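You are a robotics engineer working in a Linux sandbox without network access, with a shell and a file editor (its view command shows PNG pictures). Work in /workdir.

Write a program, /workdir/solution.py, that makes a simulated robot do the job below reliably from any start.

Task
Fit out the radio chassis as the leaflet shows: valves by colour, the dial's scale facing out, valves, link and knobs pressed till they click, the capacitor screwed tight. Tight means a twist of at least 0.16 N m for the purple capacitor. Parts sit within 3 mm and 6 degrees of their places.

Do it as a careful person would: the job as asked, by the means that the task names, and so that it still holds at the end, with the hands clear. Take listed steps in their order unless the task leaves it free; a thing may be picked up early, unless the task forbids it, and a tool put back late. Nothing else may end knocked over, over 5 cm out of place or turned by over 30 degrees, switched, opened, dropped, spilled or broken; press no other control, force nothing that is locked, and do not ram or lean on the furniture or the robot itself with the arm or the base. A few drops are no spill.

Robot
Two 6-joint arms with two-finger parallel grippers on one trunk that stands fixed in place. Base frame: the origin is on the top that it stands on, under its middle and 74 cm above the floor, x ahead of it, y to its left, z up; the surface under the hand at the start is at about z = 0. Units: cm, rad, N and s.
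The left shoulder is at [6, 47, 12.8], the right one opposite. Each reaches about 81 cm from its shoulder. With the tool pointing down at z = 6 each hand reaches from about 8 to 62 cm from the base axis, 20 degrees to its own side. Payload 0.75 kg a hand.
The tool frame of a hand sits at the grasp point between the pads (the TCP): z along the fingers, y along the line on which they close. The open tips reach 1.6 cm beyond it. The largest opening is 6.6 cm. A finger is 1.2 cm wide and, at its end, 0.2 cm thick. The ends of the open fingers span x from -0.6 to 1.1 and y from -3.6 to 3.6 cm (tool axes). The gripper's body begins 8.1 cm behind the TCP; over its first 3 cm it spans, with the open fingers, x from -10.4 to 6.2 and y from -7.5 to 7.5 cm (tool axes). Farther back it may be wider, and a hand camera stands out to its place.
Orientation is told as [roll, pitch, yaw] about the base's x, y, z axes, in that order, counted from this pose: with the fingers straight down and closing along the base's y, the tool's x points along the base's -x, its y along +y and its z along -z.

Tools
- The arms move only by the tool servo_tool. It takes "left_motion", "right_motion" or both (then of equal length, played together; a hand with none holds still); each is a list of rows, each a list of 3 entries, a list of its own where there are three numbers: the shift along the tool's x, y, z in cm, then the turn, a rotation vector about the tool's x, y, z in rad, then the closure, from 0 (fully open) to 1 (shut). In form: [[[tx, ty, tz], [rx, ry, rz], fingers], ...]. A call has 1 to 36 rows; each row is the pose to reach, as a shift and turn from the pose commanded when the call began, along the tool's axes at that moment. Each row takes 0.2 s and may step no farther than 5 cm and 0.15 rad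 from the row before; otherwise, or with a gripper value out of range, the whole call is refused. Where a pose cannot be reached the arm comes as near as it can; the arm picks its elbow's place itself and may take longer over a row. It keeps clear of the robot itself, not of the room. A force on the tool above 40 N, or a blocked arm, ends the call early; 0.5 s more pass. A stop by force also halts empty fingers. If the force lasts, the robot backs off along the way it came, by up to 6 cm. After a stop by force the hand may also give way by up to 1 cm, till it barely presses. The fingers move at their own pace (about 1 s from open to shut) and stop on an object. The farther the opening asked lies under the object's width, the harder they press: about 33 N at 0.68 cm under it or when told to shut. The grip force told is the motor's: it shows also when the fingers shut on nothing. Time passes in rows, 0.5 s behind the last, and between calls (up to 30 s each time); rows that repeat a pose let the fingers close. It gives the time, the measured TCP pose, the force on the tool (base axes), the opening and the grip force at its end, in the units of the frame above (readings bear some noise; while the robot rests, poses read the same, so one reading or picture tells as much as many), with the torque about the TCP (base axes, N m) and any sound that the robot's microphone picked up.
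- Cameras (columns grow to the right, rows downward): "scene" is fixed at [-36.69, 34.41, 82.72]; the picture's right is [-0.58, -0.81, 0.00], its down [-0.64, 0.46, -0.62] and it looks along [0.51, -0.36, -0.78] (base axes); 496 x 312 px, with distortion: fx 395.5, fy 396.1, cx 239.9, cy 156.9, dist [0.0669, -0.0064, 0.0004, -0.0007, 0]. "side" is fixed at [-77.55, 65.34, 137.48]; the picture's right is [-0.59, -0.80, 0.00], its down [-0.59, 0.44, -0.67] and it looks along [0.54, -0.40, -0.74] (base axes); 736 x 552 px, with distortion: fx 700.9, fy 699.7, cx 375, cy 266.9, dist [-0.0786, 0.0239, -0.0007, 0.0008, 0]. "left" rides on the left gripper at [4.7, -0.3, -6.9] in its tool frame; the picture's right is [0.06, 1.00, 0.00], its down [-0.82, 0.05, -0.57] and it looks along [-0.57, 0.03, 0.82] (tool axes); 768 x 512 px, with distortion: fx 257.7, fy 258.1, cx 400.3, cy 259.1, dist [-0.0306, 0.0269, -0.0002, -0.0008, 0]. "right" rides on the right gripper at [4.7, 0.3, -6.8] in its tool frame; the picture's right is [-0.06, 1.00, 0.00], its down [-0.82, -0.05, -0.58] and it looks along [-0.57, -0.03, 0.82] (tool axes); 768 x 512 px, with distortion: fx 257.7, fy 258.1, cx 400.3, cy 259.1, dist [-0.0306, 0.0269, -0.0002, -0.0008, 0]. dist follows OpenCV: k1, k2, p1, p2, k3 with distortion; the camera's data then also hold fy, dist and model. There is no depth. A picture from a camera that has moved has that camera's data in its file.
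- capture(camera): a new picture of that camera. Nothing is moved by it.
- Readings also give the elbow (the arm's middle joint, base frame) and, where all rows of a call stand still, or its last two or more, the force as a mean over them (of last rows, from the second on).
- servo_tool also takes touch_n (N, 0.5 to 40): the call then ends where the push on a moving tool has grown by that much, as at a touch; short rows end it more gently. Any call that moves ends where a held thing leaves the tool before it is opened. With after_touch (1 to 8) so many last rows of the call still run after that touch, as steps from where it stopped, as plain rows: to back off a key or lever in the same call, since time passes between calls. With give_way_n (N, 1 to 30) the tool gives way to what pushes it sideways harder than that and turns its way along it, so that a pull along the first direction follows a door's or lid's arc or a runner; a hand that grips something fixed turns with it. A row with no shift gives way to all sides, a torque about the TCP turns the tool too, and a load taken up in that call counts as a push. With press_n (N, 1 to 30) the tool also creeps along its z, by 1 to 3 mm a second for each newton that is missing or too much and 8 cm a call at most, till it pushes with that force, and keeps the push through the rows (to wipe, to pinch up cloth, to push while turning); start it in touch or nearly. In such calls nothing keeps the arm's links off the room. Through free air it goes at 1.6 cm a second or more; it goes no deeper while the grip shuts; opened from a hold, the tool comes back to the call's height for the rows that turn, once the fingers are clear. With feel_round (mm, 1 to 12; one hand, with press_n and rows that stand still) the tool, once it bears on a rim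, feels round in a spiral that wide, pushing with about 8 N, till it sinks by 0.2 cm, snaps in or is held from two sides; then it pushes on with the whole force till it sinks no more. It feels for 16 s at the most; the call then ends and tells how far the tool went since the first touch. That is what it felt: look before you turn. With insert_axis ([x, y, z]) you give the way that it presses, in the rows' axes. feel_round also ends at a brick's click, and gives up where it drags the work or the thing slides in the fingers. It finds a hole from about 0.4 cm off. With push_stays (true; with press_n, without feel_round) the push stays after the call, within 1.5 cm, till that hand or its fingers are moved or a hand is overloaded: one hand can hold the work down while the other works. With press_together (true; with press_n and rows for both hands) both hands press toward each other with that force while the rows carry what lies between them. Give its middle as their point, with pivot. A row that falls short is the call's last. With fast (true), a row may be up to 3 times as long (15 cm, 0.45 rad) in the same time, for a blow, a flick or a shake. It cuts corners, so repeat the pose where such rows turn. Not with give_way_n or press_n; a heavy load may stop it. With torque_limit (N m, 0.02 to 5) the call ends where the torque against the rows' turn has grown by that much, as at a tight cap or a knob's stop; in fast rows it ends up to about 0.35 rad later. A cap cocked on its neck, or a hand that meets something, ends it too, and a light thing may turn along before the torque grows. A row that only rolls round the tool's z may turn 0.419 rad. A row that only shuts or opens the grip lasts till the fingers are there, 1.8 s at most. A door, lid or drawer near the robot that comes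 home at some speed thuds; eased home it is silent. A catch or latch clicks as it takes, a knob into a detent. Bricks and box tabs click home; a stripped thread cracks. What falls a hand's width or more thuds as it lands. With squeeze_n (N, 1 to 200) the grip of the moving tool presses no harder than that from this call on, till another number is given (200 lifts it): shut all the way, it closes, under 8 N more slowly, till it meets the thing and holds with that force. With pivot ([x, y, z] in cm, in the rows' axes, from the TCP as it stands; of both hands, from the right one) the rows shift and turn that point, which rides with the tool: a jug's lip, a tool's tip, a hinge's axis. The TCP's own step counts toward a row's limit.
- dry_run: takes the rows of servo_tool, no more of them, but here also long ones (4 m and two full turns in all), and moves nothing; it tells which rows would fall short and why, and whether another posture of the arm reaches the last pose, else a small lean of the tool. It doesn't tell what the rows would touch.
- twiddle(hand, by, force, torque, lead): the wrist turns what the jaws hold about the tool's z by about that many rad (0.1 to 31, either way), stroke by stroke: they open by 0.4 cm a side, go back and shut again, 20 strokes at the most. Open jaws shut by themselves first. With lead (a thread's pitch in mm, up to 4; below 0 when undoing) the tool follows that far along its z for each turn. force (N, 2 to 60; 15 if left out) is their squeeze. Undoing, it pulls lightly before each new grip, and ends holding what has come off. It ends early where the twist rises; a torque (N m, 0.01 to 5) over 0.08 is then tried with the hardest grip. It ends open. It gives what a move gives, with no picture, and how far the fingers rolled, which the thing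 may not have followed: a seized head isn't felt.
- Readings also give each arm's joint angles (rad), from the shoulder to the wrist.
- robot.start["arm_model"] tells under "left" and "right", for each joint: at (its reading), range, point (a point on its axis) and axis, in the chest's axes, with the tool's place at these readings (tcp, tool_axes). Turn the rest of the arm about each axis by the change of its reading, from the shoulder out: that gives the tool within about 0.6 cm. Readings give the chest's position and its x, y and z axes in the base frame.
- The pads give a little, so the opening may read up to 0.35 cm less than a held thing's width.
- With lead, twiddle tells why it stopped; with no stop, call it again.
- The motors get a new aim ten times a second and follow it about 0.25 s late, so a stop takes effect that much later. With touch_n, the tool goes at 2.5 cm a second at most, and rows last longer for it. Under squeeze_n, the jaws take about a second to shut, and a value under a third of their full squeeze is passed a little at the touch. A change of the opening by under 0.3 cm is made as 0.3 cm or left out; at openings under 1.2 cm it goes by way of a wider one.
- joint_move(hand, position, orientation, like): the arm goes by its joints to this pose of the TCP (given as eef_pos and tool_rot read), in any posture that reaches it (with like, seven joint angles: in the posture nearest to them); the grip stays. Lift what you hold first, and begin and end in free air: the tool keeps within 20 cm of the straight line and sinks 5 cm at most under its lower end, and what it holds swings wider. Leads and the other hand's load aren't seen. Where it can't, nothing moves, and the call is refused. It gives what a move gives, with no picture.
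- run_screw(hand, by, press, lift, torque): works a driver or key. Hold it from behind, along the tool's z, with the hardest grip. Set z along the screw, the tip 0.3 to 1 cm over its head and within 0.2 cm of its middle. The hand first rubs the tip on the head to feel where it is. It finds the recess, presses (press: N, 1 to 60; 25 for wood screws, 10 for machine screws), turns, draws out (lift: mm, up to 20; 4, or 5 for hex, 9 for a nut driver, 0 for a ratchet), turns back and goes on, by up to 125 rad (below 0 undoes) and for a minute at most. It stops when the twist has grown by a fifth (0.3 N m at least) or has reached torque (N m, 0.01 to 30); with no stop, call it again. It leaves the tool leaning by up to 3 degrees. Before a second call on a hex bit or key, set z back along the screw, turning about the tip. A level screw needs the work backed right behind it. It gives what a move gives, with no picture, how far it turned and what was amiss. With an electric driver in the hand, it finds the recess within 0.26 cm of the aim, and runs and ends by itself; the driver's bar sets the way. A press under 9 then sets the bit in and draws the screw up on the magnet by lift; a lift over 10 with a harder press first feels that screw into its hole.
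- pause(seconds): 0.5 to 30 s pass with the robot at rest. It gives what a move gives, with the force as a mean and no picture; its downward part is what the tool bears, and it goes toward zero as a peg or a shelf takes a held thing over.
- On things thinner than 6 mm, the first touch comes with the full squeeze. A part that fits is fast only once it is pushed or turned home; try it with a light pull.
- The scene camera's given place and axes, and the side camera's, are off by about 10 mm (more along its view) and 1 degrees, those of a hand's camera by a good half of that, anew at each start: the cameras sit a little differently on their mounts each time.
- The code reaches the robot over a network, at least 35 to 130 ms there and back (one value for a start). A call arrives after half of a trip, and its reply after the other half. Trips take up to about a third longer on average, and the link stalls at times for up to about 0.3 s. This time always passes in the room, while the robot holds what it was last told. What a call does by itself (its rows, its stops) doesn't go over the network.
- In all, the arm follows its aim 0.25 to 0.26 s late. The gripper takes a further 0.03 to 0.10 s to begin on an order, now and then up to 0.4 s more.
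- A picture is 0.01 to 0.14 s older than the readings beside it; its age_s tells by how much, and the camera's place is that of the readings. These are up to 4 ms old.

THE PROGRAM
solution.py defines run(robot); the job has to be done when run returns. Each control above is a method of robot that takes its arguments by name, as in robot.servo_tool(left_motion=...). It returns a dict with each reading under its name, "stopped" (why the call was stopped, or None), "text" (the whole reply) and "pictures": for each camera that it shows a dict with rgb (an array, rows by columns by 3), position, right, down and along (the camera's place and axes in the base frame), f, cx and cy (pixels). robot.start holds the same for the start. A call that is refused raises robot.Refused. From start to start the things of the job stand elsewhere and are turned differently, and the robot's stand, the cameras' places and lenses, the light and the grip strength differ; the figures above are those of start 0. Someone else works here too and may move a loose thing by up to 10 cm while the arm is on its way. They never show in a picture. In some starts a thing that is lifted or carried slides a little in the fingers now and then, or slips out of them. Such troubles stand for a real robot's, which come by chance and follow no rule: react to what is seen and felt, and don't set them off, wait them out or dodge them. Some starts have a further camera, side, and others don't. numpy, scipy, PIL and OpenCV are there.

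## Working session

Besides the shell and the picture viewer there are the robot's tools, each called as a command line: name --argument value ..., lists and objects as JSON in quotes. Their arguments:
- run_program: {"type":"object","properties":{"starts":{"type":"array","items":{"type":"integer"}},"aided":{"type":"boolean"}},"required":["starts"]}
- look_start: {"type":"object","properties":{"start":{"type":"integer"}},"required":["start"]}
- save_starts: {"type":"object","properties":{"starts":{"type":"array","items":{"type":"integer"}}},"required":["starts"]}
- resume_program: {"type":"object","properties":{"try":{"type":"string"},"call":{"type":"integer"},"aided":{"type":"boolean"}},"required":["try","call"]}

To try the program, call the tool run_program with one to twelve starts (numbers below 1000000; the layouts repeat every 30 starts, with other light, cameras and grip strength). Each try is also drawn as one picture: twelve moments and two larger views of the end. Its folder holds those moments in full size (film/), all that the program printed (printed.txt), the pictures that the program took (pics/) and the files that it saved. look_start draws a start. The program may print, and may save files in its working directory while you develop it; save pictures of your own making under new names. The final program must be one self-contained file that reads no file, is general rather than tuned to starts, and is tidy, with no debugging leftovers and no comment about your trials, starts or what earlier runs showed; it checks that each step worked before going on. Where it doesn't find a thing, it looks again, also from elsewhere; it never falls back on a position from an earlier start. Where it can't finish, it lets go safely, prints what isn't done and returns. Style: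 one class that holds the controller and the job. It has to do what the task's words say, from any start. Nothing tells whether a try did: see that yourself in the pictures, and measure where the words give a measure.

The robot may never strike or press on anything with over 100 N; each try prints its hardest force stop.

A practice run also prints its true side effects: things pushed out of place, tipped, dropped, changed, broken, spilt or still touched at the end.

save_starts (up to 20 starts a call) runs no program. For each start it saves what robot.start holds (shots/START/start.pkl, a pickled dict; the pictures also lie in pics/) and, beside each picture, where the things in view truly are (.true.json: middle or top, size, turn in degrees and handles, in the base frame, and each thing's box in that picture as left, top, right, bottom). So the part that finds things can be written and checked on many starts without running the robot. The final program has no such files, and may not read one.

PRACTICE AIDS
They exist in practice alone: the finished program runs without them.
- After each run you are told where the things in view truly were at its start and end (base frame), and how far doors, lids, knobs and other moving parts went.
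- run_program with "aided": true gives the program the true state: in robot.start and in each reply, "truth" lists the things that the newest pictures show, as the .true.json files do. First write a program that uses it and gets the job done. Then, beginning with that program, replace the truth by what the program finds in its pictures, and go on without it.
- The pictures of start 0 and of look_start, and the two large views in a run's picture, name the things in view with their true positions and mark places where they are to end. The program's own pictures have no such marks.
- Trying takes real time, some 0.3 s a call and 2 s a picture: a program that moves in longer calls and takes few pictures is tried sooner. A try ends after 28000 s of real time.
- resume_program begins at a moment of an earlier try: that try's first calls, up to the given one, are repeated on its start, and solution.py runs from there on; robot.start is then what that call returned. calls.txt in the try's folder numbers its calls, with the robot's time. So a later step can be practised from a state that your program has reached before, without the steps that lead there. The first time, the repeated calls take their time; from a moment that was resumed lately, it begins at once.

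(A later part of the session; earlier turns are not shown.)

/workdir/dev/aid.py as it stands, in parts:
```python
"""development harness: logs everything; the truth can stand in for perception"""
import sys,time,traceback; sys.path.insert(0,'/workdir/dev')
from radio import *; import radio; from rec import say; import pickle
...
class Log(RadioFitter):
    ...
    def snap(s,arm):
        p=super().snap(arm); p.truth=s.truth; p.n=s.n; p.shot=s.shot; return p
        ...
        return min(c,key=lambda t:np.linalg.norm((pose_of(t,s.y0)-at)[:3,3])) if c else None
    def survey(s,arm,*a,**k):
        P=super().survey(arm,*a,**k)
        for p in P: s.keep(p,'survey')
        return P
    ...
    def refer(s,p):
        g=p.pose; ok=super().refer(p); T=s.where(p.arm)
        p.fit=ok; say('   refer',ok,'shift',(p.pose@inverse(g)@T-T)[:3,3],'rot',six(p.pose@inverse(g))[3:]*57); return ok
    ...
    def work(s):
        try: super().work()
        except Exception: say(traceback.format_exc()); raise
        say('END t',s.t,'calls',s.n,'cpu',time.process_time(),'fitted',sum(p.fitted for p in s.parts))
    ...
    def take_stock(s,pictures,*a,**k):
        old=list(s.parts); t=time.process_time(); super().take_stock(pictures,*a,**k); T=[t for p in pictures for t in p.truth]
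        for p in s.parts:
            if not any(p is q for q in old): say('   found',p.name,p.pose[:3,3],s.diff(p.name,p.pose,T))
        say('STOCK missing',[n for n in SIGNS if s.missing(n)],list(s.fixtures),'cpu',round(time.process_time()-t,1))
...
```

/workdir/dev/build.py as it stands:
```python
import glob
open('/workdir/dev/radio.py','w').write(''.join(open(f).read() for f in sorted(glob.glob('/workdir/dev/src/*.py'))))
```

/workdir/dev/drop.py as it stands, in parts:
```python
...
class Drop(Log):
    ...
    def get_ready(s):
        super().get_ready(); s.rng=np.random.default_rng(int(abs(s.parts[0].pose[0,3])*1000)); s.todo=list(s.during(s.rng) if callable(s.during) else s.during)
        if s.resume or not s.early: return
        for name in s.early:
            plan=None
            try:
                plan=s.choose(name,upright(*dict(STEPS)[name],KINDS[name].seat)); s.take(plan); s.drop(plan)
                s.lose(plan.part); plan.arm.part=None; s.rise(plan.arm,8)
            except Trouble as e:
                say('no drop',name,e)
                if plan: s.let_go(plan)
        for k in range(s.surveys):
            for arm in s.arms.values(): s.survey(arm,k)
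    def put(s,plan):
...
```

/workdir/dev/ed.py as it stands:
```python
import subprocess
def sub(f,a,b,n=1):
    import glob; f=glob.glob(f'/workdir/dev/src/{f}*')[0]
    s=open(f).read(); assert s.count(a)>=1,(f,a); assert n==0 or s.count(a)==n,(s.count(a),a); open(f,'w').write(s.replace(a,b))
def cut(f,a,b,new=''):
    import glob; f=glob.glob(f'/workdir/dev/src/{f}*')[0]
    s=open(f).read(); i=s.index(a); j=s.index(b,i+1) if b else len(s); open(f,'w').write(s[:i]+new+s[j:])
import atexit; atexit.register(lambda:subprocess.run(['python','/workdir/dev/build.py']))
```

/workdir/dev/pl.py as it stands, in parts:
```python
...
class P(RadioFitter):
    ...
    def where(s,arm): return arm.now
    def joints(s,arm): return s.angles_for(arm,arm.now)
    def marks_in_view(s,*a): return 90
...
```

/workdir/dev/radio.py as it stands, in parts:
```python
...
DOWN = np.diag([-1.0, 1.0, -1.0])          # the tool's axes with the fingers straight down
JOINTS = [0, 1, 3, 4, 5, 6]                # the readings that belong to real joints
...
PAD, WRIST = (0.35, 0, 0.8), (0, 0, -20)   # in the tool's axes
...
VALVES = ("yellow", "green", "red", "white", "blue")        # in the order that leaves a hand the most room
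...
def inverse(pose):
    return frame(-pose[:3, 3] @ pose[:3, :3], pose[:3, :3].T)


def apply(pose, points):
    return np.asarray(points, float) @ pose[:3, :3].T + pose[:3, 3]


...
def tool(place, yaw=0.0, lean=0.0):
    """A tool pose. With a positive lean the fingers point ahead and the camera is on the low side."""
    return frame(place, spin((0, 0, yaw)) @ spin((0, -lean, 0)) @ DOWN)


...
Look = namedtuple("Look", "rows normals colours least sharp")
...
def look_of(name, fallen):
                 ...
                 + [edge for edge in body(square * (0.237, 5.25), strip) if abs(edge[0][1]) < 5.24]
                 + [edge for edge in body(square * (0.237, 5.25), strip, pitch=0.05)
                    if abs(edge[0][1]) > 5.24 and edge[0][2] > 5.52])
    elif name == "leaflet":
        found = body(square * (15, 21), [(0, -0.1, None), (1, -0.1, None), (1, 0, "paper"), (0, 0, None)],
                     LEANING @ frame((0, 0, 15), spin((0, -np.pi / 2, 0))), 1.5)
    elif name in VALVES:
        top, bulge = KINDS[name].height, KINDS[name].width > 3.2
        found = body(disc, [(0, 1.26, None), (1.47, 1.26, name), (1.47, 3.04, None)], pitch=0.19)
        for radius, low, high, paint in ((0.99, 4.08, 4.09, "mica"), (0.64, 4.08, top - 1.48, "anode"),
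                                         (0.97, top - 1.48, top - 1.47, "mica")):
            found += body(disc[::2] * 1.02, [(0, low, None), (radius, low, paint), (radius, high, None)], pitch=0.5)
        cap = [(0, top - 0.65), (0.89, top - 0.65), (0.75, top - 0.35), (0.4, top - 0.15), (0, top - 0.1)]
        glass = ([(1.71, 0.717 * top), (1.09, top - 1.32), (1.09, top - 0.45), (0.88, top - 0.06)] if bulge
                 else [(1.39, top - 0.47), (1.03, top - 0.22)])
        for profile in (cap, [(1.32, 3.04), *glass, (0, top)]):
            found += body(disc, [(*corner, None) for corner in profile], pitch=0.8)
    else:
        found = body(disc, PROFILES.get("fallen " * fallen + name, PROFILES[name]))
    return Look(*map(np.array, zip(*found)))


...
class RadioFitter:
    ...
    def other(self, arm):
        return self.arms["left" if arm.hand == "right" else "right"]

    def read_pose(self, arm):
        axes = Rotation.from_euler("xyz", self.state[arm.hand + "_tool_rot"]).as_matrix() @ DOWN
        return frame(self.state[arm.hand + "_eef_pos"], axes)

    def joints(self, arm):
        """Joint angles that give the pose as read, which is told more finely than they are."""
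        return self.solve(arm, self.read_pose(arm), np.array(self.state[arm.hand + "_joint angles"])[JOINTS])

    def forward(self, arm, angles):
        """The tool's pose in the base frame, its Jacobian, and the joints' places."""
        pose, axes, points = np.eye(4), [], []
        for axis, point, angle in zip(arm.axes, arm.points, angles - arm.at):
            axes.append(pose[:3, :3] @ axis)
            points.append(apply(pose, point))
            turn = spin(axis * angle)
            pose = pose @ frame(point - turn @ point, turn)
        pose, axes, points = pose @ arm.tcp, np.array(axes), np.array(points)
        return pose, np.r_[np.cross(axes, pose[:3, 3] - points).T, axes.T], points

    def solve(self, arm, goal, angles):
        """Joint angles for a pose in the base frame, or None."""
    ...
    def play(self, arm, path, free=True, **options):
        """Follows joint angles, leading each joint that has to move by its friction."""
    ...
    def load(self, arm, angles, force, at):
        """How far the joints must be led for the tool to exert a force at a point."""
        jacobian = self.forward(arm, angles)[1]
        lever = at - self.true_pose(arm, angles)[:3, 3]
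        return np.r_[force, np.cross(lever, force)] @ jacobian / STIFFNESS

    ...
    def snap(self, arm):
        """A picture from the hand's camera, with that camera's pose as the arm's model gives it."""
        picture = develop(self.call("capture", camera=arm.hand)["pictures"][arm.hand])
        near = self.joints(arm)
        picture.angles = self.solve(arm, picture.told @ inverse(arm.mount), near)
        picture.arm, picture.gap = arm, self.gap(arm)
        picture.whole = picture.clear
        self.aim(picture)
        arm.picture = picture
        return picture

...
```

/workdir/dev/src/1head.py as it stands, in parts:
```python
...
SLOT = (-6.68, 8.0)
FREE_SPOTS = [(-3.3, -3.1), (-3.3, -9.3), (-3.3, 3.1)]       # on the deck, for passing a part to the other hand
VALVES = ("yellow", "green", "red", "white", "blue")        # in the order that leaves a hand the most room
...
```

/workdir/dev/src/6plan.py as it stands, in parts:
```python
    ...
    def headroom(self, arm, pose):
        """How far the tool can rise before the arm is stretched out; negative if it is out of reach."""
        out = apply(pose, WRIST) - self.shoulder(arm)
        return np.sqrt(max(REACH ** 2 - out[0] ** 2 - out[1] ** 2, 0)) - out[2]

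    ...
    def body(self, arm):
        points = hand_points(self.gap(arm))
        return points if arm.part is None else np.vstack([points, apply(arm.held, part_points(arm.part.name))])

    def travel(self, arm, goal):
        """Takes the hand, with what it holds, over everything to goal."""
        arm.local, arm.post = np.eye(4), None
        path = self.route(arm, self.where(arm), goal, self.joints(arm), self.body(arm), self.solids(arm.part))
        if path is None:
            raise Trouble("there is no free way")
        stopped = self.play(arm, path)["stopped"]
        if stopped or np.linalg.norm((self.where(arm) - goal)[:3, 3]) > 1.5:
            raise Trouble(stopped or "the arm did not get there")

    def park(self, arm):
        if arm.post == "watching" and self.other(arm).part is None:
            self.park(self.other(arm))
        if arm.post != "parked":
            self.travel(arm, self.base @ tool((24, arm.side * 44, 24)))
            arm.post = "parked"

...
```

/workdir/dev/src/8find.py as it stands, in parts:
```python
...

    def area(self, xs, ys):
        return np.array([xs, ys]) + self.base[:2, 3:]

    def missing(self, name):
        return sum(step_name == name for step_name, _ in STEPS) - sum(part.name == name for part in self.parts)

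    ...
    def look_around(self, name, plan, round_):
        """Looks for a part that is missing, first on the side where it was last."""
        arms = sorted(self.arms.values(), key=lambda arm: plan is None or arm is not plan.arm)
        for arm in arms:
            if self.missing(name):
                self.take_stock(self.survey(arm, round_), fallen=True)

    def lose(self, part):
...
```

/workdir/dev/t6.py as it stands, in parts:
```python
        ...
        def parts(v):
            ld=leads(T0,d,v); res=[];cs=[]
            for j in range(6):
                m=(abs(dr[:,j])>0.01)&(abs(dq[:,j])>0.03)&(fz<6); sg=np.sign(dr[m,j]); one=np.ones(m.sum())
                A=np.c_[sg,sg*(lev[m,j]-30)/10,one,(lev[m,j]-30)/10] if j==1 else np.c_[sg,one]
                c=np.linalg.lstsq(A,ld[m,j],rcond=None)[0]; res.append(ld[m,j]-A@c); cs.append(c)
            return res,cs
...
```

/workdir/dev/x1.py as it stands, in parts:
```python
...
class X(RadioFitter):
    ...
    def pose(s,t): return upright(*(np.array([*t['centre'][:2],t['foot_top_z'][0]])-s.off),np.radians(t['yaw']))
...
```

```bash
cd /workdir/dev && cat > /tmp/e5.py <<'E'
import sys; sys.path.insert(0,'/workdir/dev')
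from ed import *
cut('8find','    def survey(','    def area(','''    def survey(self, arm, round_=0, closely=False):
        """Pictures of an arm's side of the table; each round looks from elsewhere."""
        self.park(self.other(arm))
        pictures = []
        yaw, higher = arm.side * (0, -0.6, 0.5)[round_ % 3], 2 * (round_ % 3)
        for x, y in CLOSE_VIEWS if closely else WIDE_VIEWS:
            place = (x + higher, arm.side * (y - higher), 17 if closely else 22 + higher)
            with contextlib.suppress(Trouble):
                self.travel(arm, self.base @ tool(place, yaw, -0.2))
                pictures.append(self.snap(arm))
                if closely:
                    self.refer(pictures[-1])
        return pictures

''')
sub('1head','''FREE_SPOTS =''','''WIDE_VIEWS = [(27, 30), (22, 41), (15, 27), (6, 25)]         # for the left hand, in the base frame
CLOSE_VIEWS = [(15, 3), (27, 3), (27, 15), (15, 15), (15, 27), (27, 27), (27, 39), (15, 39)]
FREE_SPOTS =''')
sub('8find','''        for arm in arms:
            if self.missing(name):
                self.take_stock(self.survey(arm, round_), fallen=True)
''','''        for arm, closely in itertools.product(arms, (False, True)):
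            if self.missing(name):
                self.take_stock(self.survey(arm, round_, closely), fallen=True)
''')
sub('3w_look','''        found = body(disc, [(0, 1.26, None), (1.47, 1.26, name), (1.47, 3.04, None)], pitch=0.19)''',
'''        found = body(disc, [(0, 1.26, name if fallen else None), (1.47, 1.26, name), (1.47, 3.04, None)], pitch=0.19)''')
sub('3w_look','''    return Look(*map(np.array, zip(*found)))
''','''    look = Look(*map(np.array, zip(*found)))
    return look._replace(colours=look.colours + 0.5 * (fallen and name in VALVES))      # light falls on its side
''')
E
python /tmp/e5.py && sed -i 's/for arm in s.arms.values(): s.survey(arm,k)/for arm in s.arms.values(): s.survey(arm,k); s.survey(arm,k,True)/' drop.py && sed -i "s/for p in P: s.keep(p,'survey')/for p in P: s.keep(p,'survey',how=a)/" aid.py && cd .. && cat > solution.py <<'E'
import sys; sys.path.insert(0,'/workdir/dev')
from drop import *
class R(Drop):
    last=0; surveys=2
    @property
    def early(s):
        r=np.random.default_rng(int(abs(s.parts[0].pose[0,3])*1000)); return ['can','capacitor',*r.permutation(VALVES)[:3],'shield','knob']
def run(robot): R(robot).work()
E
```

```text
(no output)
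```

run_program --starts '[4,6,8,10,11,13,14,15]' --aided true

```text
start 4: the program ran to its end; ended at 494 s after 271 calls; force stops 0; side effects: chassis shield on the floor; picture: runs/031_start4/film.png
truly, at the start (base frame, cm): copper valve shield middle [-0.3, 18.5, 3.3], turned -80.0 degrees; square coil can middle [24.1, -20.2, 2.9], turned -105.0 degrees; square coil can middle [30.2, -34.6, 2.9], turned -72.0 degrees; tuning dial plate middle [16.8, -26.5, 3.4], turned -94.0 degrees; red radio valve middle [19.2, 28.1, 4.8], turned -78.0 degrees; yellow radio valve middle [24.0, 35.5, 5.4], turned -78.0 degrees; green radio valve middle [17.9, 34.1, 4.5], turned -78.0 degrees; blue radio valve middle [26.6, 23.3, 5.2], turned -78.0 degrees; white radio valve middle [25.3, 29.4, 5.8], turned -78.0 degrees; voltage link middle [20.6, 22.0, 2.5], turned -78.0 degrees; purple capacitor middle [27.1, -40.6, 3.0], turned -95.0 degrees; radio knob middle [-1.6, -19.3, 1.0], turned -84.0 degrees; radio knob middle [2.8, -29.8, 1.0], turned -121.0 degrees; radio knob middle [9.0, -27.1, 1.0], turned -64.0 degrees; radio leaflet middle [44.0, -1.4, 13.3], turned -90.0 degrees; radio chassis middle [19.0, 0.0, 4.6], turned -90.0 degrees
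truly, at the end (base frame, cm): copper valve shield middle [44.9, 15.6, -72.1], turned -90.0 degrees; square coil can middle [20.4, -9.0, 6.4], turned -72.0 degrees; square coil can middle [30.2, -34.6, 2.9], turned -72.0 degrees; tuning dial plate middle [16.6, -26.4, 3.4], turned -93.0 degrees; red radio valve middle [19.2, 28.1, 4.8], turned -72.0 degrees; yellow radio valve middle [24.9, 9.7, 5.8], turned 84.0 degrees; green radio valve middle [17.9, 34.1, 4.5], turned -78.0 degrees; blue radio valve middle [19.8, -7.2, 8.7], turned 86.0 degrees; white radio valve middle [25.3, 29.4, 5.8], turned -78.0 degrees; voltage link middle [20.6, 22.0, 2.5], turned -78.0 degrees; purple capacitor middle [39.1, -30.3, 1.6], turned -10.0 degrees; radio knob middle [-1.5, -21.5, 1.0], turned 0.0 degrees; radio knob middle [2.8, -29.8, 1.0], turned -121.0 degrees; radio knob middle [9.0, -27.1, 1.0], turned -64.0 degrees; valve block middle [22.3, 28.7, 1.0], turned -78.0 degrees; dial block middle [16.6, -26.4, 1.0], turned -93.0 degrees
The chassis is fitted out.

start 6: the program ran to its end; ended at 443 s after 261 calls; force stops 0; side effects: none; picture: runs/031_start6/film.png
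truly, at the start (base frame, cm): copper valve shield middle [10.8, 28.7, 3.3], turned -120.0 degrees; square coil can middle [23.9, -26.1, 2.9], turned -98.0 degrees; square coil can middle [37.5, -27.4, 2.9], turned -67.0 degrees; tuning dial plate middle [17.6, -31.2, 3.4], turned -84.0 degrees; red radio valve middle [24.7, 31.7, 4.8], turned -61.0 degrees; yellow radio valve middle [27.0, 40.2, 5.4], turned -61.0 degrees; green radio valve middle [21.6, 37.1, 4.5], turned -61.0 degrees; blue radio valve middle [33.1, 29.4, 5.2], turned -61.0 degrees; white radio valve middle [30.1, 34.8, 5.8], turned -61.0 degrees; voltage link middle [27.7, 26.3, 2.5], turned -61.0 degrees; purple capacitor middle [25.3, -41.8, 3.0], turned -92.0 degrees; radio knob middle [-1.7, -20.3, 1.0], turned -84.0 degrees; radio knob middle [4.7, -28.4, 1.0], turned -120.0 degrees; radio knob middle [-1.2, -28.4, 1.0], turned -103.0 degrees; radio leaflet middle [42.2, -1.2, 13.3], turned -83.0 degrees; radio chassis middle [19.0, 0.0, 4.6], turned -90.0 degrees
truly, at the end (base frame, cm): copper valve shield middle [12.0, 22.5, 1.9], turned -155.0 degrees; square coil can middle [5.0, -19.9, 1.6], turned -98.0 degrees; square coil can middle [37.5, -27.4, 2.9], turned -67.0 degrees; tuning dial plate middle [17.6, -31.2, 3.4], turned -84.0 degrees; red radio valve middle [24.7, 31.6, 4.8], turned -54.0 degrees; yellow radio valve middle [27.1, 40.3, 5.4], turned -59.0 degrees; green radio valve middle [21.6, 37.1, 4.5], turned -61.0 degrees; blue radio valve middle [33.1, 29.4, 5.2], turned -61.0 degrees; white radio valve middle [22.7, -30.0, 1.6], turned 169.0 degrees; voltage link middle [27.7, 26.3, 2.5], turned -61.0 degrees; purple capacitor middle [25.3, -31.8, 3.0], turned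 -59.0 degrees; radio knob middle [-4.1, -20.8, 1.4], turned -80.0 degrees; radio knob middle [4.7, -28.4, 1.0], turned -120.0 degrees; radio knob middle [-1.2, -28.4, 1.0], turned -103.0 degrees; valve block middle [27.4, 33.3, 1.0], turned -61.0 degrees; dial block middle [17.6, -31.2, 1.0], turned -84.0 degrees
The chassis is fitted out.

start 8: the program ran to its end; ended at 445 s after 261 calls; force stops 0; side effects: none; picture: runs/031_start8/film.png
truly, at the start (base frame, cm): copper valve shield middle [9.1, 24.9, 3.3], turned -82.0 degrees; square coil can middle [27.2, -26.6, 2.9], turned -90.0 degrees; square coil can middle [21.1, -36.7, 2.9], turned -87.0 degrees; tuning dial plate middle [18.6, -25.2, 3.4], turned -101.0 degrees; red radio valve middle [21.3, 29.2, 4.8], turned -81.0 degrees; yellow radio valve middle [26.5, 36.2, 5.4], turned -81.0 degrees; green radio valve middle [20.4, 35.3, 4.5], turned -81.0 degrees; blue radio valve middle [28.3, 24.0, 5.2], turned -81.0 degrees; white radio valve middle [27.4, 30.1, 5.8], turned -81.0 degrees; voltage link middle [22.2, 23.1, 2.5], turned -81.0 degrees; purple capacitor middle [33.0, -41.6, 3.0], turned -116.0 degrees; radio knob middle [9.5, -20.2, 1.0], turned -88.0 degrees; radio knob middle [6.6, -26.4, 1.0], turned -98.0 degrees; radio knob middle [3.6, -34.4, 1.0], turned -61.0 degrees; radio leaflet middle [42.6, -10.5, 13.3], turned -92.0 degrees; radio chassis middle [19.0, 0.0, 4.6], turned -90.0 degrees
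truly, at the end (base frame, cm): copper valve shield middle [13.6, -0.3, 6.1], turned -75.0 degrees; square coil can middle [27.2, -26.6, 2.9], turned -90.0 degrees; square coil can middle [22.3, -8.4, 6.0], turned -51.0 degrees; tuning dial plate middle [18.6, -25.2, 3.4], turned -101.0 degrees; red radio valve middle [21.3, 29.2, 4.8], turned -81.0 degrees; yellow radio valve middle [16.2, 8.1, 5.9], turned -27.0 degrees; green radio valve middle [20.4, 35.3, 4.5], turned -81.0 degrees; blue radio valve middle [28.4, 24.0, 5.2], turned -86.0 degrees; white radio valve middle [23.4, 13.3, 5.8], turned -173.0 degrees; voltage link middle [22.2, 23.1, 2.5], turned -81.0 degrees; purple capacitor middle [34.2, -63.0, 1.6], turned -178.0 degrees; radio knob middle [9.5, -20.2, 1.0], turned -88.0 degrees; radio knob middle [12.8, -13.4, 5.8], turned -129.0 degrees; radio knob middle [3.6, -34.4, 1.0], turned -61.0 degrees; valve block middle [24.4, 29.6, 1.0], turned -81.0 degrees; dial block middle [18.6, -25.2, 1.0], turned -101.0 degrees
The chassis is fitted out.

start 10: the program ran to its end; ended at 462 s after 272 calls; force stops 0; side effects: none; picture: runs/031_start10/film.png
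truly, at the start (base frame, cm): copper valve shield middle [5.0, 15.4, 3.3], turned -109.0 degrees; square coil can middle [26.9, -25.2, 2.9], turned -100.0 degrees; square coil can middle [37.6, -30.8, 2.9], turned -59.0 degrees; tuning dial plate middle [16.7, -26.4, 3.4], turned -83.0 degrees; red radio valve middle [24.2, 31.6, 4.8], turned -86.0 degrees; yellow radio valve middle [29.9, 38.3, 5.4], turned -86.0 degrees; green radio valve middle [23.7, 37.8, 4.5], turned -86.0 degrees; blue radio valve middle [30.8, 25.9, 5.2], turned -86.0 degrees; white radio valve middle [30.4, 32.1, 5.8], turned -86.0 degrees; voltage link middle [24.6, 25.5, 2.5], turned -86.0 degrees; purple capacitor middle [36.2, -36.6, 3.0], turned -90.0 degrees; radio knob middle [-0.2, -19.7, 1.0], turned -111.0 degrees; radio knob middle [5.5, -30.4, 1.0], turned -63.0 degrees; radio knob middle [-1.2, -28.9, 1.0], turned -110.0 degrees; radio chassis middle [19.0, 0.0, 4.6], turned -90.0 degrees; radio leaflet middle [49.4, -2.9, 13.3], turned -91.0 degrees
truly, at the end (base frame, cm): copper valve shield middle [5.2, 15.5, 3.3], turned -104.0 degrees; square coil can middle [20.1, 6.2, 7.2], turned -105.0 degrees; square coil can middle [37.6, -30.8, 2.9], turned -59.0 degrees; tuning dial plate middle [16.7, -26.4, 3.4], turned -83.0 degrees; red radio valve middle [26.4, 9.9, 5.7], turned -104.0 degrees; yellow radio valve middle [29.9, 38.3, 5.4], turned -86.0 degrees; green radio valve middle [23.7, 37.8, 4.5], turned -86.0 degrees; blue radio valve middle [34.5, 17.6, 1.5], turned -125.0 degrees; white radio valve middle [16.6, -7.5, 5.9], turned -162.0 degrees; voltage link middle [24.6, 25.5, 2.5], turned -86.0 degrees; purple capacitor middle [25.9, 2.9, 7.4], turned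 -64.0 degrees; radio knob middle [-0.2, -19.7, 1.0], turned -111.0 degrees; radio knob middle [4.3, -30.1, 1.0], turned -69.0 degrees; radio knob middle [-1.2, -28.9, 1.0], turned -110.0 degrees; valve block middle [27.3, 31.9, 1.0], turned -86.0 degrees; dial block middle [16.7, -26.4, 1.0], turned -83.0 degrees
The chassis is fitted out.

start 11: the program ran to its end; ended at 490 s after 267 calls; force stops 0; side effects: none; picture: runs/031_start11/film.png
truly, at the start (base frame, cm): copper valve shield middle [12.4, 29.2, 3.3], turned -56.0 degrees; square coil can middle [27.8, -24.9, 2.9], turned -105.0 degrees; square coil can middle [26.8, -37.0, 2.9], turned -111.0 degrees; tuning dial plate middle [17.3, -29.0, 3.4], turned -105.0 degrees; red radio valve middle [19.4, 34.7, 4.8], turned -89.0 degrees; yellow radio valve middle [25.6, 41.0, 5.4], turned -89.0 degrees; green radio valve middle [19.4, 40.9, 4.5], turned -89.0 degrees; blue radio valve middle [25.7, 28.6, 5.2], turned -89.0 degrees; white radio valve middle [25.6, 34.8, 5.8], turned -89.0 degrees; voltage link middle [19.5, 28.5, 2.5], turned -89.0 degrees; purple capacitor middle [37.8, -29.2, 3.0], turned -108.0 degrees; radio knob middle [10.0, -24.0, 1.0], turned -98.0 degrees; radio knob middle [4.4, -25.4, 1.0], turned -118.0 degrees; radio knob middle [-0.8, -35.5, 1.0], turned -76.0 degrees; valve block middle [22.5, 34.7, 1.0], turned -89.0 degrees; radio loudspeaker middle [53.0, 48.0, 3.4], turned -75.0 degrees
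truly, at the end (base frame, cm): copper valve shield middle [15.4, 0.1, 7.3], turned -92.0 degrees; square coil can middle [30.7, -7.9, 2.9], turned -97.0 degrees; square coil can middle [26.8, -37.0, 2.9], turned -111.0 degrees; tuning dial plate middle [17.3, -29.0, 3.4], turned -105.0 degrees; red radio valve middle [19.5, 21.0, 1.5], turned 177.0 degrees; yellow radio valve middle [25.6, 41.0, 5.4], turned -89.0 degrees; green radio valve middle [14.6, -4.8, 5.7], turned 1.0 degrees; blue radio valve middle [25.7, 28.6, 5.2], turned -89.0 degrees; white radio valve middle [12.9, -11.4, 5.8], turned -87.0 degrees; voltage link middle [19.5, 28.5, 2.5], turned -89.0 degrees; purple capacitor middle [39.2, -32.9, 1.6], turned -160.0 degrees; radio knob middle [12.6, -17.6, 1.0], turned 67.0 degrees; radio knob middle [4.4, -25.4, 1.0], turned -118.0 degrees; radio knob middle [-0.8, -35.5, 1.0], turned -76.0 degrees; valve block middle [22.5, 34.7, 1.0], turned -89.0 degrees; dial block middle [17.3, -29.0, 1.0], turned -105.0 degrees
The chassis is fitted out.

start 13: the program crashed; ended at 3 s after 1 calls; force stops 0; side effects: none; picture: runs/031_start13/film.png
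truly, at the start (base frame, cm): copper valve shield middle [11.7, 28.0, 3.3], turned -126.0 degrees; square coil can middle [27.2, -24.0, 2.9], turned -86.0 degrees; square coil can middle [29.2, -32.2, 2.9], turned -113.0 degrees; tuning dial plate middle [19.2, -25.4, 3.4], turned -80.0 degrees; red radio valve middle [20.3, 28.6, 4.8], turned -93.0 degrees; yellow radio valve middle [26.8, 34.5, 5.4], turned -93.0 degrees; green radio valve middle [20.6, 34.8, 4.5], turned -93.0 degrees; blue radio valve middle [26.2, 22.1, 5.2], turned -93.0 degrees; white radio valve middle [26.5, 28.3, 5.8], turned -93.0 degrees; voltage link middle [20.0, 22.4, 2.5], turned -93.0 degrees; purple capacitor middle [38.9, -39.1, 3.0], turned -85.0 degrees; radio knob middle [1.6, -16.0, 1.0], turned -74.0 degrees; radio knob middle [8.1, -27.2, 1.0], turned -115.0 degrees; radio knob middle [14.5, -36.9, 1.0], turned -106.0 degrees; radio chassis middle [19.0, 0.0, 4.6], turned -90.0 degrees; radio leaflet middle [47.0, -6.8, 13.3], turned -77.0 degrees
truly, at the end (base frame, cm): copper valve shield middle [11.7, 28.0, 3.3], turned -126.0 degrees; square coil can middle [27.2, -24.0, 2.9], turned -86.0 degrees; square coil can middle [29.2, -32.2, 2.9], turned -113.0 degrees; tuning dial plate middle [19.2, -25.4, 3.4], turned -80.0 degrees; red radio valve middle [20.3, 28.6, 4.8], turned -93.0 degrees; yellow radio valve middle [26.8, 34.5, 5.4], turned -93.0 degrees; green radio valve middle [20.6, 34.8, 4.5], turned -93.0 degrees; blue radio valve middle [26.2, 22.1, 5.2], turned -93.0 degrees; white radio valve middle [26.5, 28.3, 5.8], turned -93.0 degrees; voltage link middle [20.0, 22.4, 2.5], turned -93.0 degrees; purple capacitor middle [38.9, -39.1, 3.0], turned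 -85.0 degrees; radio knob middle [1.6, -16.0, 1.0], turned -74.0 degrees; radio knob middle [8.1, -27.2, 1.0], turned -115.0 degrees; radio knob middle [14.5, -36.9, 1.0], turned -106.0 degrees; radio chassis middle [19.0, 0.0, 4.6], turned -90.0 degrees; radio leaflet middle [47.0, -6.8, 13.3], turned -77.0 degrees
Traceback (most recent call last):
  File "solution.py", line 8, in run
    def run(robot): R(robot).work()
                    ~~~~~~~~~~~~~^^
  File "/workdir/dev/aid.py", line 86, in work
    try: super().work()
         ~~~~~~~~~~~~^^
  File "/workdir/dev/radio.py", line 1540, in work
    self.get_ready()
    ~~~~~~~~~~~~~~^^
  File "/workdir/dev/drop.py", line 12, in get_ready
    super().get_ready(); s.rng=np.random.default_rng(int(abs(s.parts[0].pose[0,3])*1000)); s.todo=list(s.during(s.rng) if callable(s.during) else s.during)
    ~~~~~~~~~~~~~~~~~^^
  File "/workdir/dev/aid.py", line 74, in get_ready
    if not s.resume: return super().get_ready()
                            ~~~~~~~~~~~~~~~~~^^
  File "/workdir/dev/radio.py", line 1228, in get_ready
    self.learn_arm(self.arms[hand], hand == "right")
    ~~~~~~~~~~~~~~^^^^^^^^^^^^^^^^^^^^^^^^^^^^^^^^^^
  File "/workdir/dev/radio.py", line 1080, in learn_arm
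    self.travel(arm, self.base @ tool((x, side * y, 23), 0, -0.25))
    ~~~~~~~~~~~^^^^^^^^^^^^^^^^^^^^^^^^^^^^^^^^^^^^^^^^^^^^^^^^^^^^
  File "/workdir/dev/radio.py", line 813, in travel
    path = self.route(arm, self.where(arm), goal, self.joints(arm), self.body(arm), self.solids(arm.part))
                           ~~~~~~~~~~^^^^^
  File "/workdir/dev/radio.py", line 622, in where
    return self.true_pose(arm, self.joints(arm))
           ~~~~~~~~~~~~~~^^^^^^^^^^^^^^^^^^^^^^^
  File "/workdir/dev/radio.py", line 618, in true_pose
    bent = self.forward(arm, angles + self.bend(arm, angles, errors))[0]
                                      ~~~~~~~~~^^^^^^^^^^^^^^^^^^^^^
  File "/workdir/dev/radio.py", line 612, in bend
    _, jacobian, points = self.forward(arm, angles)
                          ~~~~~~~~~~~~^^^^^^^^^^^^^
  File "/workdir/dev/radio.py", line 591, in forward
    for axis, point, angle in zip(arm.axes, arm.points, angles - arm.at):
                                                        ~~~~~~~^~~~~~~~
TypeError: unsupported operand type(s) for -: 'NoneType' and 'float'

start 14: the program ran to its end; ended at 463 s after 266 calls; force stops 0; side effects: none; picture: runs/031_start14/film.png
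truly, at the start (base frame, cm): copper valve shield middle [11.0, 22.4, 3.3], turned -75.0 degrees; square coil can middle [25.3, -20.3, 2.9], turned -110.0 degrees; square coil can middle [26.8, -27.9, 2.9], turned -99.0 degrees; tuning dial plate middle [17.5, -30.9, 3.4], turned -82.0 degrees; red radio valve middle [22.4, 29.3, 4.8], turned -80.0 degrees; yellow radio valve middle [27.5, 36.4, 5.4], turned -80.0 degrees; green radio valve middle [21.4, 35.4, 4.5], turned -80.0 degrees; blue radio valve middle [29.6, 24.2, 5.2], turned -80.0 degrees; white radio valve middle [28.6, 30.3, 5.8], turned -80.0 degrees; voltage link middle [23.5, 23.2, 2.5], turned -80.0 degrees; purple capacitor middle [38.6, -35.7, 3.0], turned -78.0 degrees; radio knob middle [7.6, -21.3, 1.0], turned -55.0 degrees; radio knob middle [2.0, -19.5, 1.0], turned -128.0 degrees; radio knob middle [2.9, -31.8, 1.0], turned -88.0 degrees; radio chassis middle [19.0, 0.0, 4.6], turned -90.0 degrees; radio leaflet middle [46.5, 0.8, 13.3], turned -83.0 degrees
truly, at the end (base frame, cm): copper valve shield middle [21.2, 18.0, 1.9], turned -91.0 degrees; square coil can middle [32.0, -21.6, 1.6], turned 149.0 degrees; square coil can middle [26.8, -27.9, 2.9], turned -99.0 degrees; tuning dial plate middle [17.5, -30.9, 3.4], turned -82.0 degrees; red radio valve middle [22.4, 29.3, 4.8], turned -80.0 degrees; yellow radio valve middle [15.1, 6.7, 5.8], turned 129.0 degrees; green radio valve middle [21.3, 35.3, 4.5], turned -72.0 degrees; blue radio valve middle [29.6, 24.2, 5.2], turned -80.0 degrees; white radio valve middle [26.7, 26.6, 3.6], turned -179.0 degrees; voltage link middle [23.5, 23.2, 2.5], turned -80.0 degrees; purple capacitor middle [35.3, -13.3, 1.6], turned 83.0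 degrees; radio knob middle [7.6, -21.3, 1.0], turned -55.0 degrees; radio knob middle [10.7, -14.8, 5.6], turned 145.0 degrees; radio knob middle [2.9, -31.8, 1.0], turned -88.0 degrees; dial block middle [17.5, -30.9, 1.0], turned -82.0 degrees; valve block middle [25.5, 29.8, 1.0], turned -80.0 degrees
The chassis is fitted out.

start 15: the program ran to its end; ended at 465 s after 265 calls; force stops 0; side effects: none; picture: runs/031_start15/film.png
truly, at the start (base frame, cm): copper valve shield middle [2.6, 19.2, 3.3], turned -98.0 degrees; square coil can middle [29.3, -21.0, 2.9], turned -82.0 degrees; square coil can middle [27.0, -26.6, 2.9], turned -63.0 degrees; tuning dial plate middle [18.6, -21.3, 3.4], turned -108.0 degrees; red radio valve middle [21.0, 33.8, 4.8], turned -84.0 degrees; yellow radio valve middle [26.6, 40.6, 5.4], turned -84.0 degrees; green radio valve middle [20.4, 40.0, 4.5], turned -84.0 degrees; blue radio valve middle [27.8, 28.2, 5.2], turned -84.0 degrees; white radio valve middle [27.2, 34.4, 5.8], turned -84.0 degrees; voltage link middle [21.6, 27.6, 2.5], turned -84.0 degrees; purple capacitor middle [27.3, -38.6, 3.0], turned -106.0 degrees; radio knob middle [-0.5, -8.6, 1.0], turned -80.0 degrees; radio knob middle [9.7, -17.8, 1.0], turned -125.0 degrees; radio knob middle [-0.8, -32.1, 1.0], turned -84.0 degrees; valve block middle [24.1, 34.1, 1.0], turned -84.0 degrees; radio loudspeaker middle [53.0, 53.0, 3.4], turned -75.0 degrees
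truly, at the end (base frame, cm): copper valve shield middle [10.9, 12.0, 7.5], turned -90.0 degrees; square coil can middle [29.3, -21.0, 2.9], turned -82.0 degrees; square coil can middle [26.9, -26.6, 2.9], turned -64.0 degrees; tuning dial plate middle [18.6, -21.3, 3.4], turned -108.0 degrees; red radio valve middle [21.0, 33.8, 4.8], turned -84.0 degrees; yellow radio valve middle [19.1, 11.1, 9.9], turned -141.0 degrees; green radio valve middle [20.8, 5.0, 9.3], turned -130.0 degrees; blue radio valve middle [27.8, 28.2, 5.2], turned -84.0 degrees; white radio valve middle [11.1, -4.8, 5.8], turned 71.0 degrees; voltage link middle [21.6, 27.6, 2.5], turned -84.0 degrees; purple capacitor middle [27.2, -33.3, 1.6], turned -178.0 degrees; radio knob middle [-0.5, -8.6, 1.0], turned -80.0 degrees; radio knob middle [13.1, -18.2, 1.4], turned -178.0 degrees; radio knob middle [-0.8, -32.1, 1.0], turned -84.0 degrees; valve block middle [24.1, 34.1, 1.0], turned -84.0 degrees; dial block middle [18.6, -21.3, 1.0], turned -108.0 degrees
The chassis is fitted out.
```

```bash
cd /workdir && cat runs/031_start13/calls.txt; ls shots | tr '\n' ' '; cat > /tmp/t4.py <<'E'
import sys; sys.path.insert(0,'/workdir/dev')
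from dat import *
for f in sorted(glob.glob('/workdir/shots/*/start.pkl'),key=lambda f:int(f.split('/')[-2])):
    st=pickle.load(open(f,'rb')); s=RadioFitter(SimpleNamespace(start=st)); o=f.split('/')[-2]
    for h,a in s.arms.items():
        q0=np.array(st[h+'_joint angles'])[JOINTS]; q=s.joints(a); J=s.forward(a,q0)[1]
        sv=np.linalg.svd(J/np.array([30,30,30,1,1,1])[:,None])[1][-1]
        if sv<.12 or q is None: print(o,h,st[h+'_eef_pos'],q0,None if q is None else abs(q-q0).max().round(4),'sv',sv.round(3),'limits',a.limits[2])
E
python /tmp/t4.py
```

```text
1 3.3 s servo_tool
0 1 10 11 12 13 14 15 16 17 18 19 2 20 21 22 23 24 25 26 27 28 29 3 4 5 6 7 8 9 1 right [35.09, -4.14, 22.94] [0.97 0.74 0.42 0.   2.   0.97] 0.0063 sv 0.079 limits [0.03 3.11]
3 right [28.88, -0.02, 22.9] [1.12 0.82 0.27 0.   2.07 1.11] 0.0504 sv 0.028 limits [0.03 3.11]
9 right [35.1, -3.66, 22.95] [0.98 0.81 0.27 0.   2.07 0.98] 0.0068 sv 0.028 limits [0.03 3.11]
12 right [28.92, -0.23, 22.85] [1.11 0.78 0.36 0.   2.03 1.11] 0.0034 sv 0.057 limits [0.03 3.11]
13 right [28.8, -2.2, 26.1] [1.1  0.78 0.22 0.   2.16 1.1 ] 0.0436 sv 0.007 limits [0.03 3.11]
16 right [28.91, -1.09, 22.87] [1.11 0.69 0.52 0.   1.95 1.1 ] 0.0034 sv 0.114 limits [0.03 3.11]
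22 right [28.58, -3.94, 27.15] [1.09 0.6  0.52 0.   2.04 1.08] 0.009 sv 0.114 limits [0.03 3.11]
27 right [35.1, -3.56, 22.9] [0.98 0.83 0.25 0.   2.08 0.98] 0.0174 sv 0.019 limits [0.03 3.11]
```

```bash
cd /workdir/dev && cat > /tmp/e6.py <<'E'
import sys; sys.path.insert(0,'/workdir/dev')
from ed import *
cut('5arm','    def joints(','    def forward(','''    def joints(self, arm, pose=None):
        """Joint angles that give the pose as read, which is told more finely than they are, or a pose close to it."""
        read = np.array(self.state[arm.hand + "_joint angles"])[JOINTS]
        angles = self.solve(arm, self.read_pose(arm) if pose is None else pose, read)
        return read if angles is None or abs(angles - read)[2] > 0.03 else angles

''')
sub('7see','''        near = self.joints(arm)
        picture.angles = self.solve(arm, picture.told @ inverse(arm.mount), near)
''','''        picture.angles = self.joints(arm, picture.told @ inverse(arm.mount))
''')
sub('6plan','''        arm.local, arm.post = np.eye(4), None
''','''        arm.local, arm.post = np.eye(4), None
        if self.headroom(arm, self.where(arm)) < -0.2:      # no way can be planned from a straight elbow
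            self.play(arm, [self.joints(arm) + (0, -0.15, 0.3, 0, -0.15, 0)])
''')
E
python /tmp/e6.py; cat pl.py | head -40; cat > /tmp/t5.py <<'E'
import sys; sys.path.insert(0,'/workdir/dev')
from dat import *
import copy
class Fake(RadioFitter):
    def command(s,arm,aims,**o):
        q=aims[-1]; T=s.forward(arm,q)[0]; st=s.state; h=arm.hand; j=np.zeros(7); j[JOINTS]=q
        s.state={**st,h+'_eef_pos':T[:3,3],h+'_tool_rot':Rotation.from_matrix(T[:3,:3]@DOWN).as_euler('xyz'),h+'_joint angles':j}; s.log.append(q[2].round(2)); return {'stopped':None}
r=np.random.default_rng(0)
for n in range(30):
    st0=pickle.load(open(f'/workdir/shots/{n}/start.pkl','rb')); st0.pop('truth',0); out=[]
    for k in range(12 if n in(1,3,9,12,13,27) else 1):
        st=dict(st0)
        for h in('left','right'):
            st[h+'_eef_pos']=np.array(st[h+'_eef_pos'])+r.normal(size=3)*.06*(k>0); st[h+'_tool_rot']=np.array(st[h+'_tool_rot'])+r.normal(size=3)*.002*(k>0)
        s=Fake(SimpleNamespace(start=st)); s.log=[]; a=s.arms['right']; hr=s.headroom(a,s.where(a))
        try: s.park(s.arms['left']); s.travel(a,s.base@tool((18,-12,23),0,-.25)); out.append(len(s.log))
        except Trouble as e: out.append(str(e))
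    print(n,st0['right_joint angles'][3],round(hr,2),out,s.log)
a=s.arms['right']
for e in(.2,.3,.4,.5,.6): p=s.forward(a,np.array([1,.6,e,0,1.9,1]))[0]; print(e,np.linalg.norm(apply(p,WRIST)-a.points[1]))
E
OMP_NUM_THREADS=1 python /tmp/t5.py
```

```text
"""offline planner on all layouts"""
import sys,glob,json,pickle,time; sys.path.insert(0,'/workdir/dev')
from radio import *; import radio; from aid import name_of,pose_of,yaw_of
np.set_printoptions(suppress=True,precision=2,linewidth=200)
def truth(n):
    d={}
    for f in glob.glob(f'/workdir/shots/{n%30}/pics/*.true.json'):
        for t in json.load(open(f))['things']: d[(t['name'],tuple(t['centre']))]=t
    return list(d.values())
class P(RadioFitter):
    def passes(s,arm,path): return True
    def where(s,arm): return arm.now
    def joints(s,arm): return s.angles_for(arm,arm.now)
    def marks_in_view(s,*a): return 90
    def park(s,arm): arm.now=s.base@tool((24,arm.side*44,24))
def make(n,y0=None,seed=None):
    s=P(SimpleNamespace(start=pickle.load(open(f'/workdir/shots/{n%30}/start.pkl','rb')))); T=truth(n)
    if y0 is None: y0=next((t['centre'][1] for t in T if 'chassis' in t['name']),None)
    if y0 is None: y0=Y0[n%30]
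    s.y0=y0; s.base=frame((-19,-y0,0))
    for a in s.arms.values():
        if seed is not None: r=np.random.default_rng(seed+n); a.errors=r.normal(size=12)*np.array([0.02, 0.012, 0.012, 0.04, 0.03, 0.07, 0.004, 0.004, 0.004, 0.6, 0.6, 0.15])*.7
        s.park(a); a.picture=develop(s.robot.start['pictures'][a.hand]); a.picture.whole=a.picture.clear; a.picture.arm=a
    for t in T:
        if name_of(t) and all(np.linalg.norm((p.pose-pose_of(t,y0))[:3,3])>1 for p in s.parts): s.parts.append(SimpleNamespace(name=name_of(t),pose=pose_of(t,y0),fitted=False))
        if 'dial plate' in t['name']: p=pose_of(t,y0); p[2,3]=0; s.fixtures['dial block']=Solid(p,(4.5,14.5,2))
        if 'leaflet' in t['name']: s.fixtures['leaflet']=Solid(pose_of(t,y0)@frame((-9.65,0,0))@LEANING@frame((0.5,0,0)),(1,42,30))
    return s
Y0={5:0,11:0,15:5,18:0,20:0,21:0,23:10,25:0,26:0,28:0,29:5}
if __name__=='__main__':
    for n in range(30):
        T=truth(n); b=[t for t in T if 'valve block' in t['name']]
        print(n,[t['centre'][:2] for t in T if 'chassis' in t['name']],b and (b[0]['centre'][:2],b[0]['yaw']),[(name_of(t)[:2],*[round(x) for x in t['centre'][:2]]) for t in T if name_of(t) in (*VALVES,'link')])
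0 0.651 0.52 [2] [np.float64(2.07), np.float64(1.47)]
1 0.421 -1.89 [3, 3, 3, 3, 3, 3, 3, 3, 3, 3, 3, 3] [np.float64(2.07), np.float64(0.73), np.float64(1.47)]
2 0.602 -0.13 [2] [np.float64(2.07), np.float64(1.47)]
3 0.274 -2.58 [3, 3, 3, 3, 3, 3, 3, 3, 3, 3, 3, 3] [np.float64(2.07), np.float64(0.59), np.float64(1.47)]
4 0.723 1.52 [2] [np.float64(2.07), np.float64(1.47)]
5 1.73 21.11 [2] [np.float64(2.07), np.float64(1.45)]
6 0.644 0.42 [2] [np.float64(2.07), np.float64(1.47)]
7 0.585 -0.24 [3] [np.float64(2.07), np.float64(0.9), np.float64(1.47)]
8 0.586 -0.33 [3] [np.float64(2.07), np.float64(0.89), np.float64(1.47)]
9 0.274 -2.65 [3, 3, 3, 3, 3, 3, 3, 3, 3, 3, 3, 3] [np.float64(2.07), np.float64(0.57), np.float64(1.47)]
10 0.693 1.1 [2] [np.float64(2.07), np.float64(1.47)]
11 1.731 21.21 [2] [np.float64(2.07), np.float64(1.45)]
12 0.358 -2.34 [3, 3, 3, 3, 3, 3, 3, 3, 3, 3, 3, 3] [np.float64(2.07), np.float64(0.66), np.float64(1.47)]
13 0.216 -2.42 [3, 3, 3, 3, 3, 3, 3, 3, 3, 3, 3, 3] [np.float64(2.07), np.float64(0.52), np.float64(1.47)]
14 0.717 1.39 [2] [np.float64(2.07), np.float64(1.47)]
15 1.731 21.15 [2] [np.float64(2.07), np.float64(1.45)]
16 0.524 -0.94 [3] [np.float64(2.07), np.float64(0.84), np.float64(1.47)]
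17 0.569 -0.56 [3] [np.float64(2.07), np.float64(0.87), np.float64(1.47)]
18 0.815 2.53 [2] [np.float64(2.07), np.float64(1.47)]
19 0.749 1.86 [2] [np.float64(2.07), np.float64(1.47)]
20 1.731 21.18 [2] [np.float64(2.07), np.float64(1.45)]
21 1.731 21.11 [2] [np.float64(2.07), np.float64(1.45)]
22 0.518 -0.98 [3] [np.float64(2.07), np.float64(0.82), np.float64(1.47)]
23 1.731 21.16 [2] [np.float64(2.07), np.float64(1.45)]
24 0.941 4.75 [2] [np.float64(2.07), np.float64(1.47)]
25 1.73 21.16 [2] [np.float64(2.07), np.float64(1.45)]
26 0.84 3.22 [2] [np.float64(2.07), np.float64(1.47)]
27 0.248 -2.66 [3, 3, 3, 3, 3, 3, 3, 3, 3, 3, 3, 3] [np.float64(2.07), np.float64(0.56), np.float64(1.47)]
28 1.731 21.23 [2] [np.float64(2.07), np.float64(1.45)]
29 1.391 11.71 [2] [np.float64(2.07), np.float64(1.45)]
0.2 60.593172186604725
0.3 60.512573567142724
0.4 60.28073930745997
0.5 59.89824903813393
0.6 59.366059064612294
```

```bash
cd /workdir/dev && cat > /tmp/e7.py <<'E'
import sys; sys.path.insert(0,'/workdir/dev')
from ed import *
sub('6plan','''        if self.headroom(arm, self.where(arm)) < -0.2:      # no way can be planned from a straight elbow
''','''        if self.joints(arm)[2] < 0.4:       # no way can be planned from a straight elbow
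''')
E
python /tmp/e7.py; sed -i 's/12 if n in(1,3,9,12,13,27)/25 if n in(1,3,9,12,13,27,16,22)/; s/print(n,st0.*$/print(n,st0["right_joint angles"][3],set(out),end="; ")/' /tmp/t5.py;  OMP_NUM_THREADS=1 python /tmp/t5.py | head -1; grep -n "solve(\|angles_for(" radio.py
```

```text
0 0.651 {2}; 1 0.421 {2, 3}; 2 0.602 {2}; 3 0.274 {3}; 4 0.723 {2}; 5 1.73 {2}; 6 0.644 {2}; 7 0.585 {2}; 8 0.586 {2}; 9 0.274 {3}; 10 0.693 {2}; 11 1.731 {2}; 12 0.358 {3}; 13 0.216 {3}; 14 0.717 {2}; 15 1.731 {2}; 16 0.524 {2}; 17 0.569 {2}; 18 0.815 {2}; 19 0.749 {2}; 20 1.731 {2}; 21 1.731 {2}; 22 0.518 {2}; 23 1.731 {2}; 24 0.941 {2}; 25 1.73 {2}; 26 0.84 {2}; 27 0.248 {3}; 28 1.731 {2}; 29 1.391 {2}; 0.2 60.593172186604725
273:            values = values - np.linalg.solve(information + np.diag(spread ** -2),
587:        angles = self.solve(arm, self.read_pose(arm) if pose is None else pose, read)
601:    def solve(self, arm, goal, angles):
629:    def angles_for(self, arm, goal, near=None):
637:        angles = self.solve(arm, goal, near)
704:        angles = self.angles_for(arm, pose, self.joints(arm))
726:            angles = self.angles_for(arm, pose, angles)
863:            angles = self.angles_for(arm, each @ grasp) if clear.min() > 0.25 else None
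902:        beyond = self.angles_for(arm, shifted(plan.pick.pose @ grasp, margin * (0.5 * inward - UP)))
1038:                change = -np.linalg.solve(rows.T @ rows + np.eye(12), rows.T @ wanted + arm.errors / spread)
1434:        angles = self.angles_for(arm, tool((*STUD, here[2, 3]), heading(here)), self.joints(arm))
```

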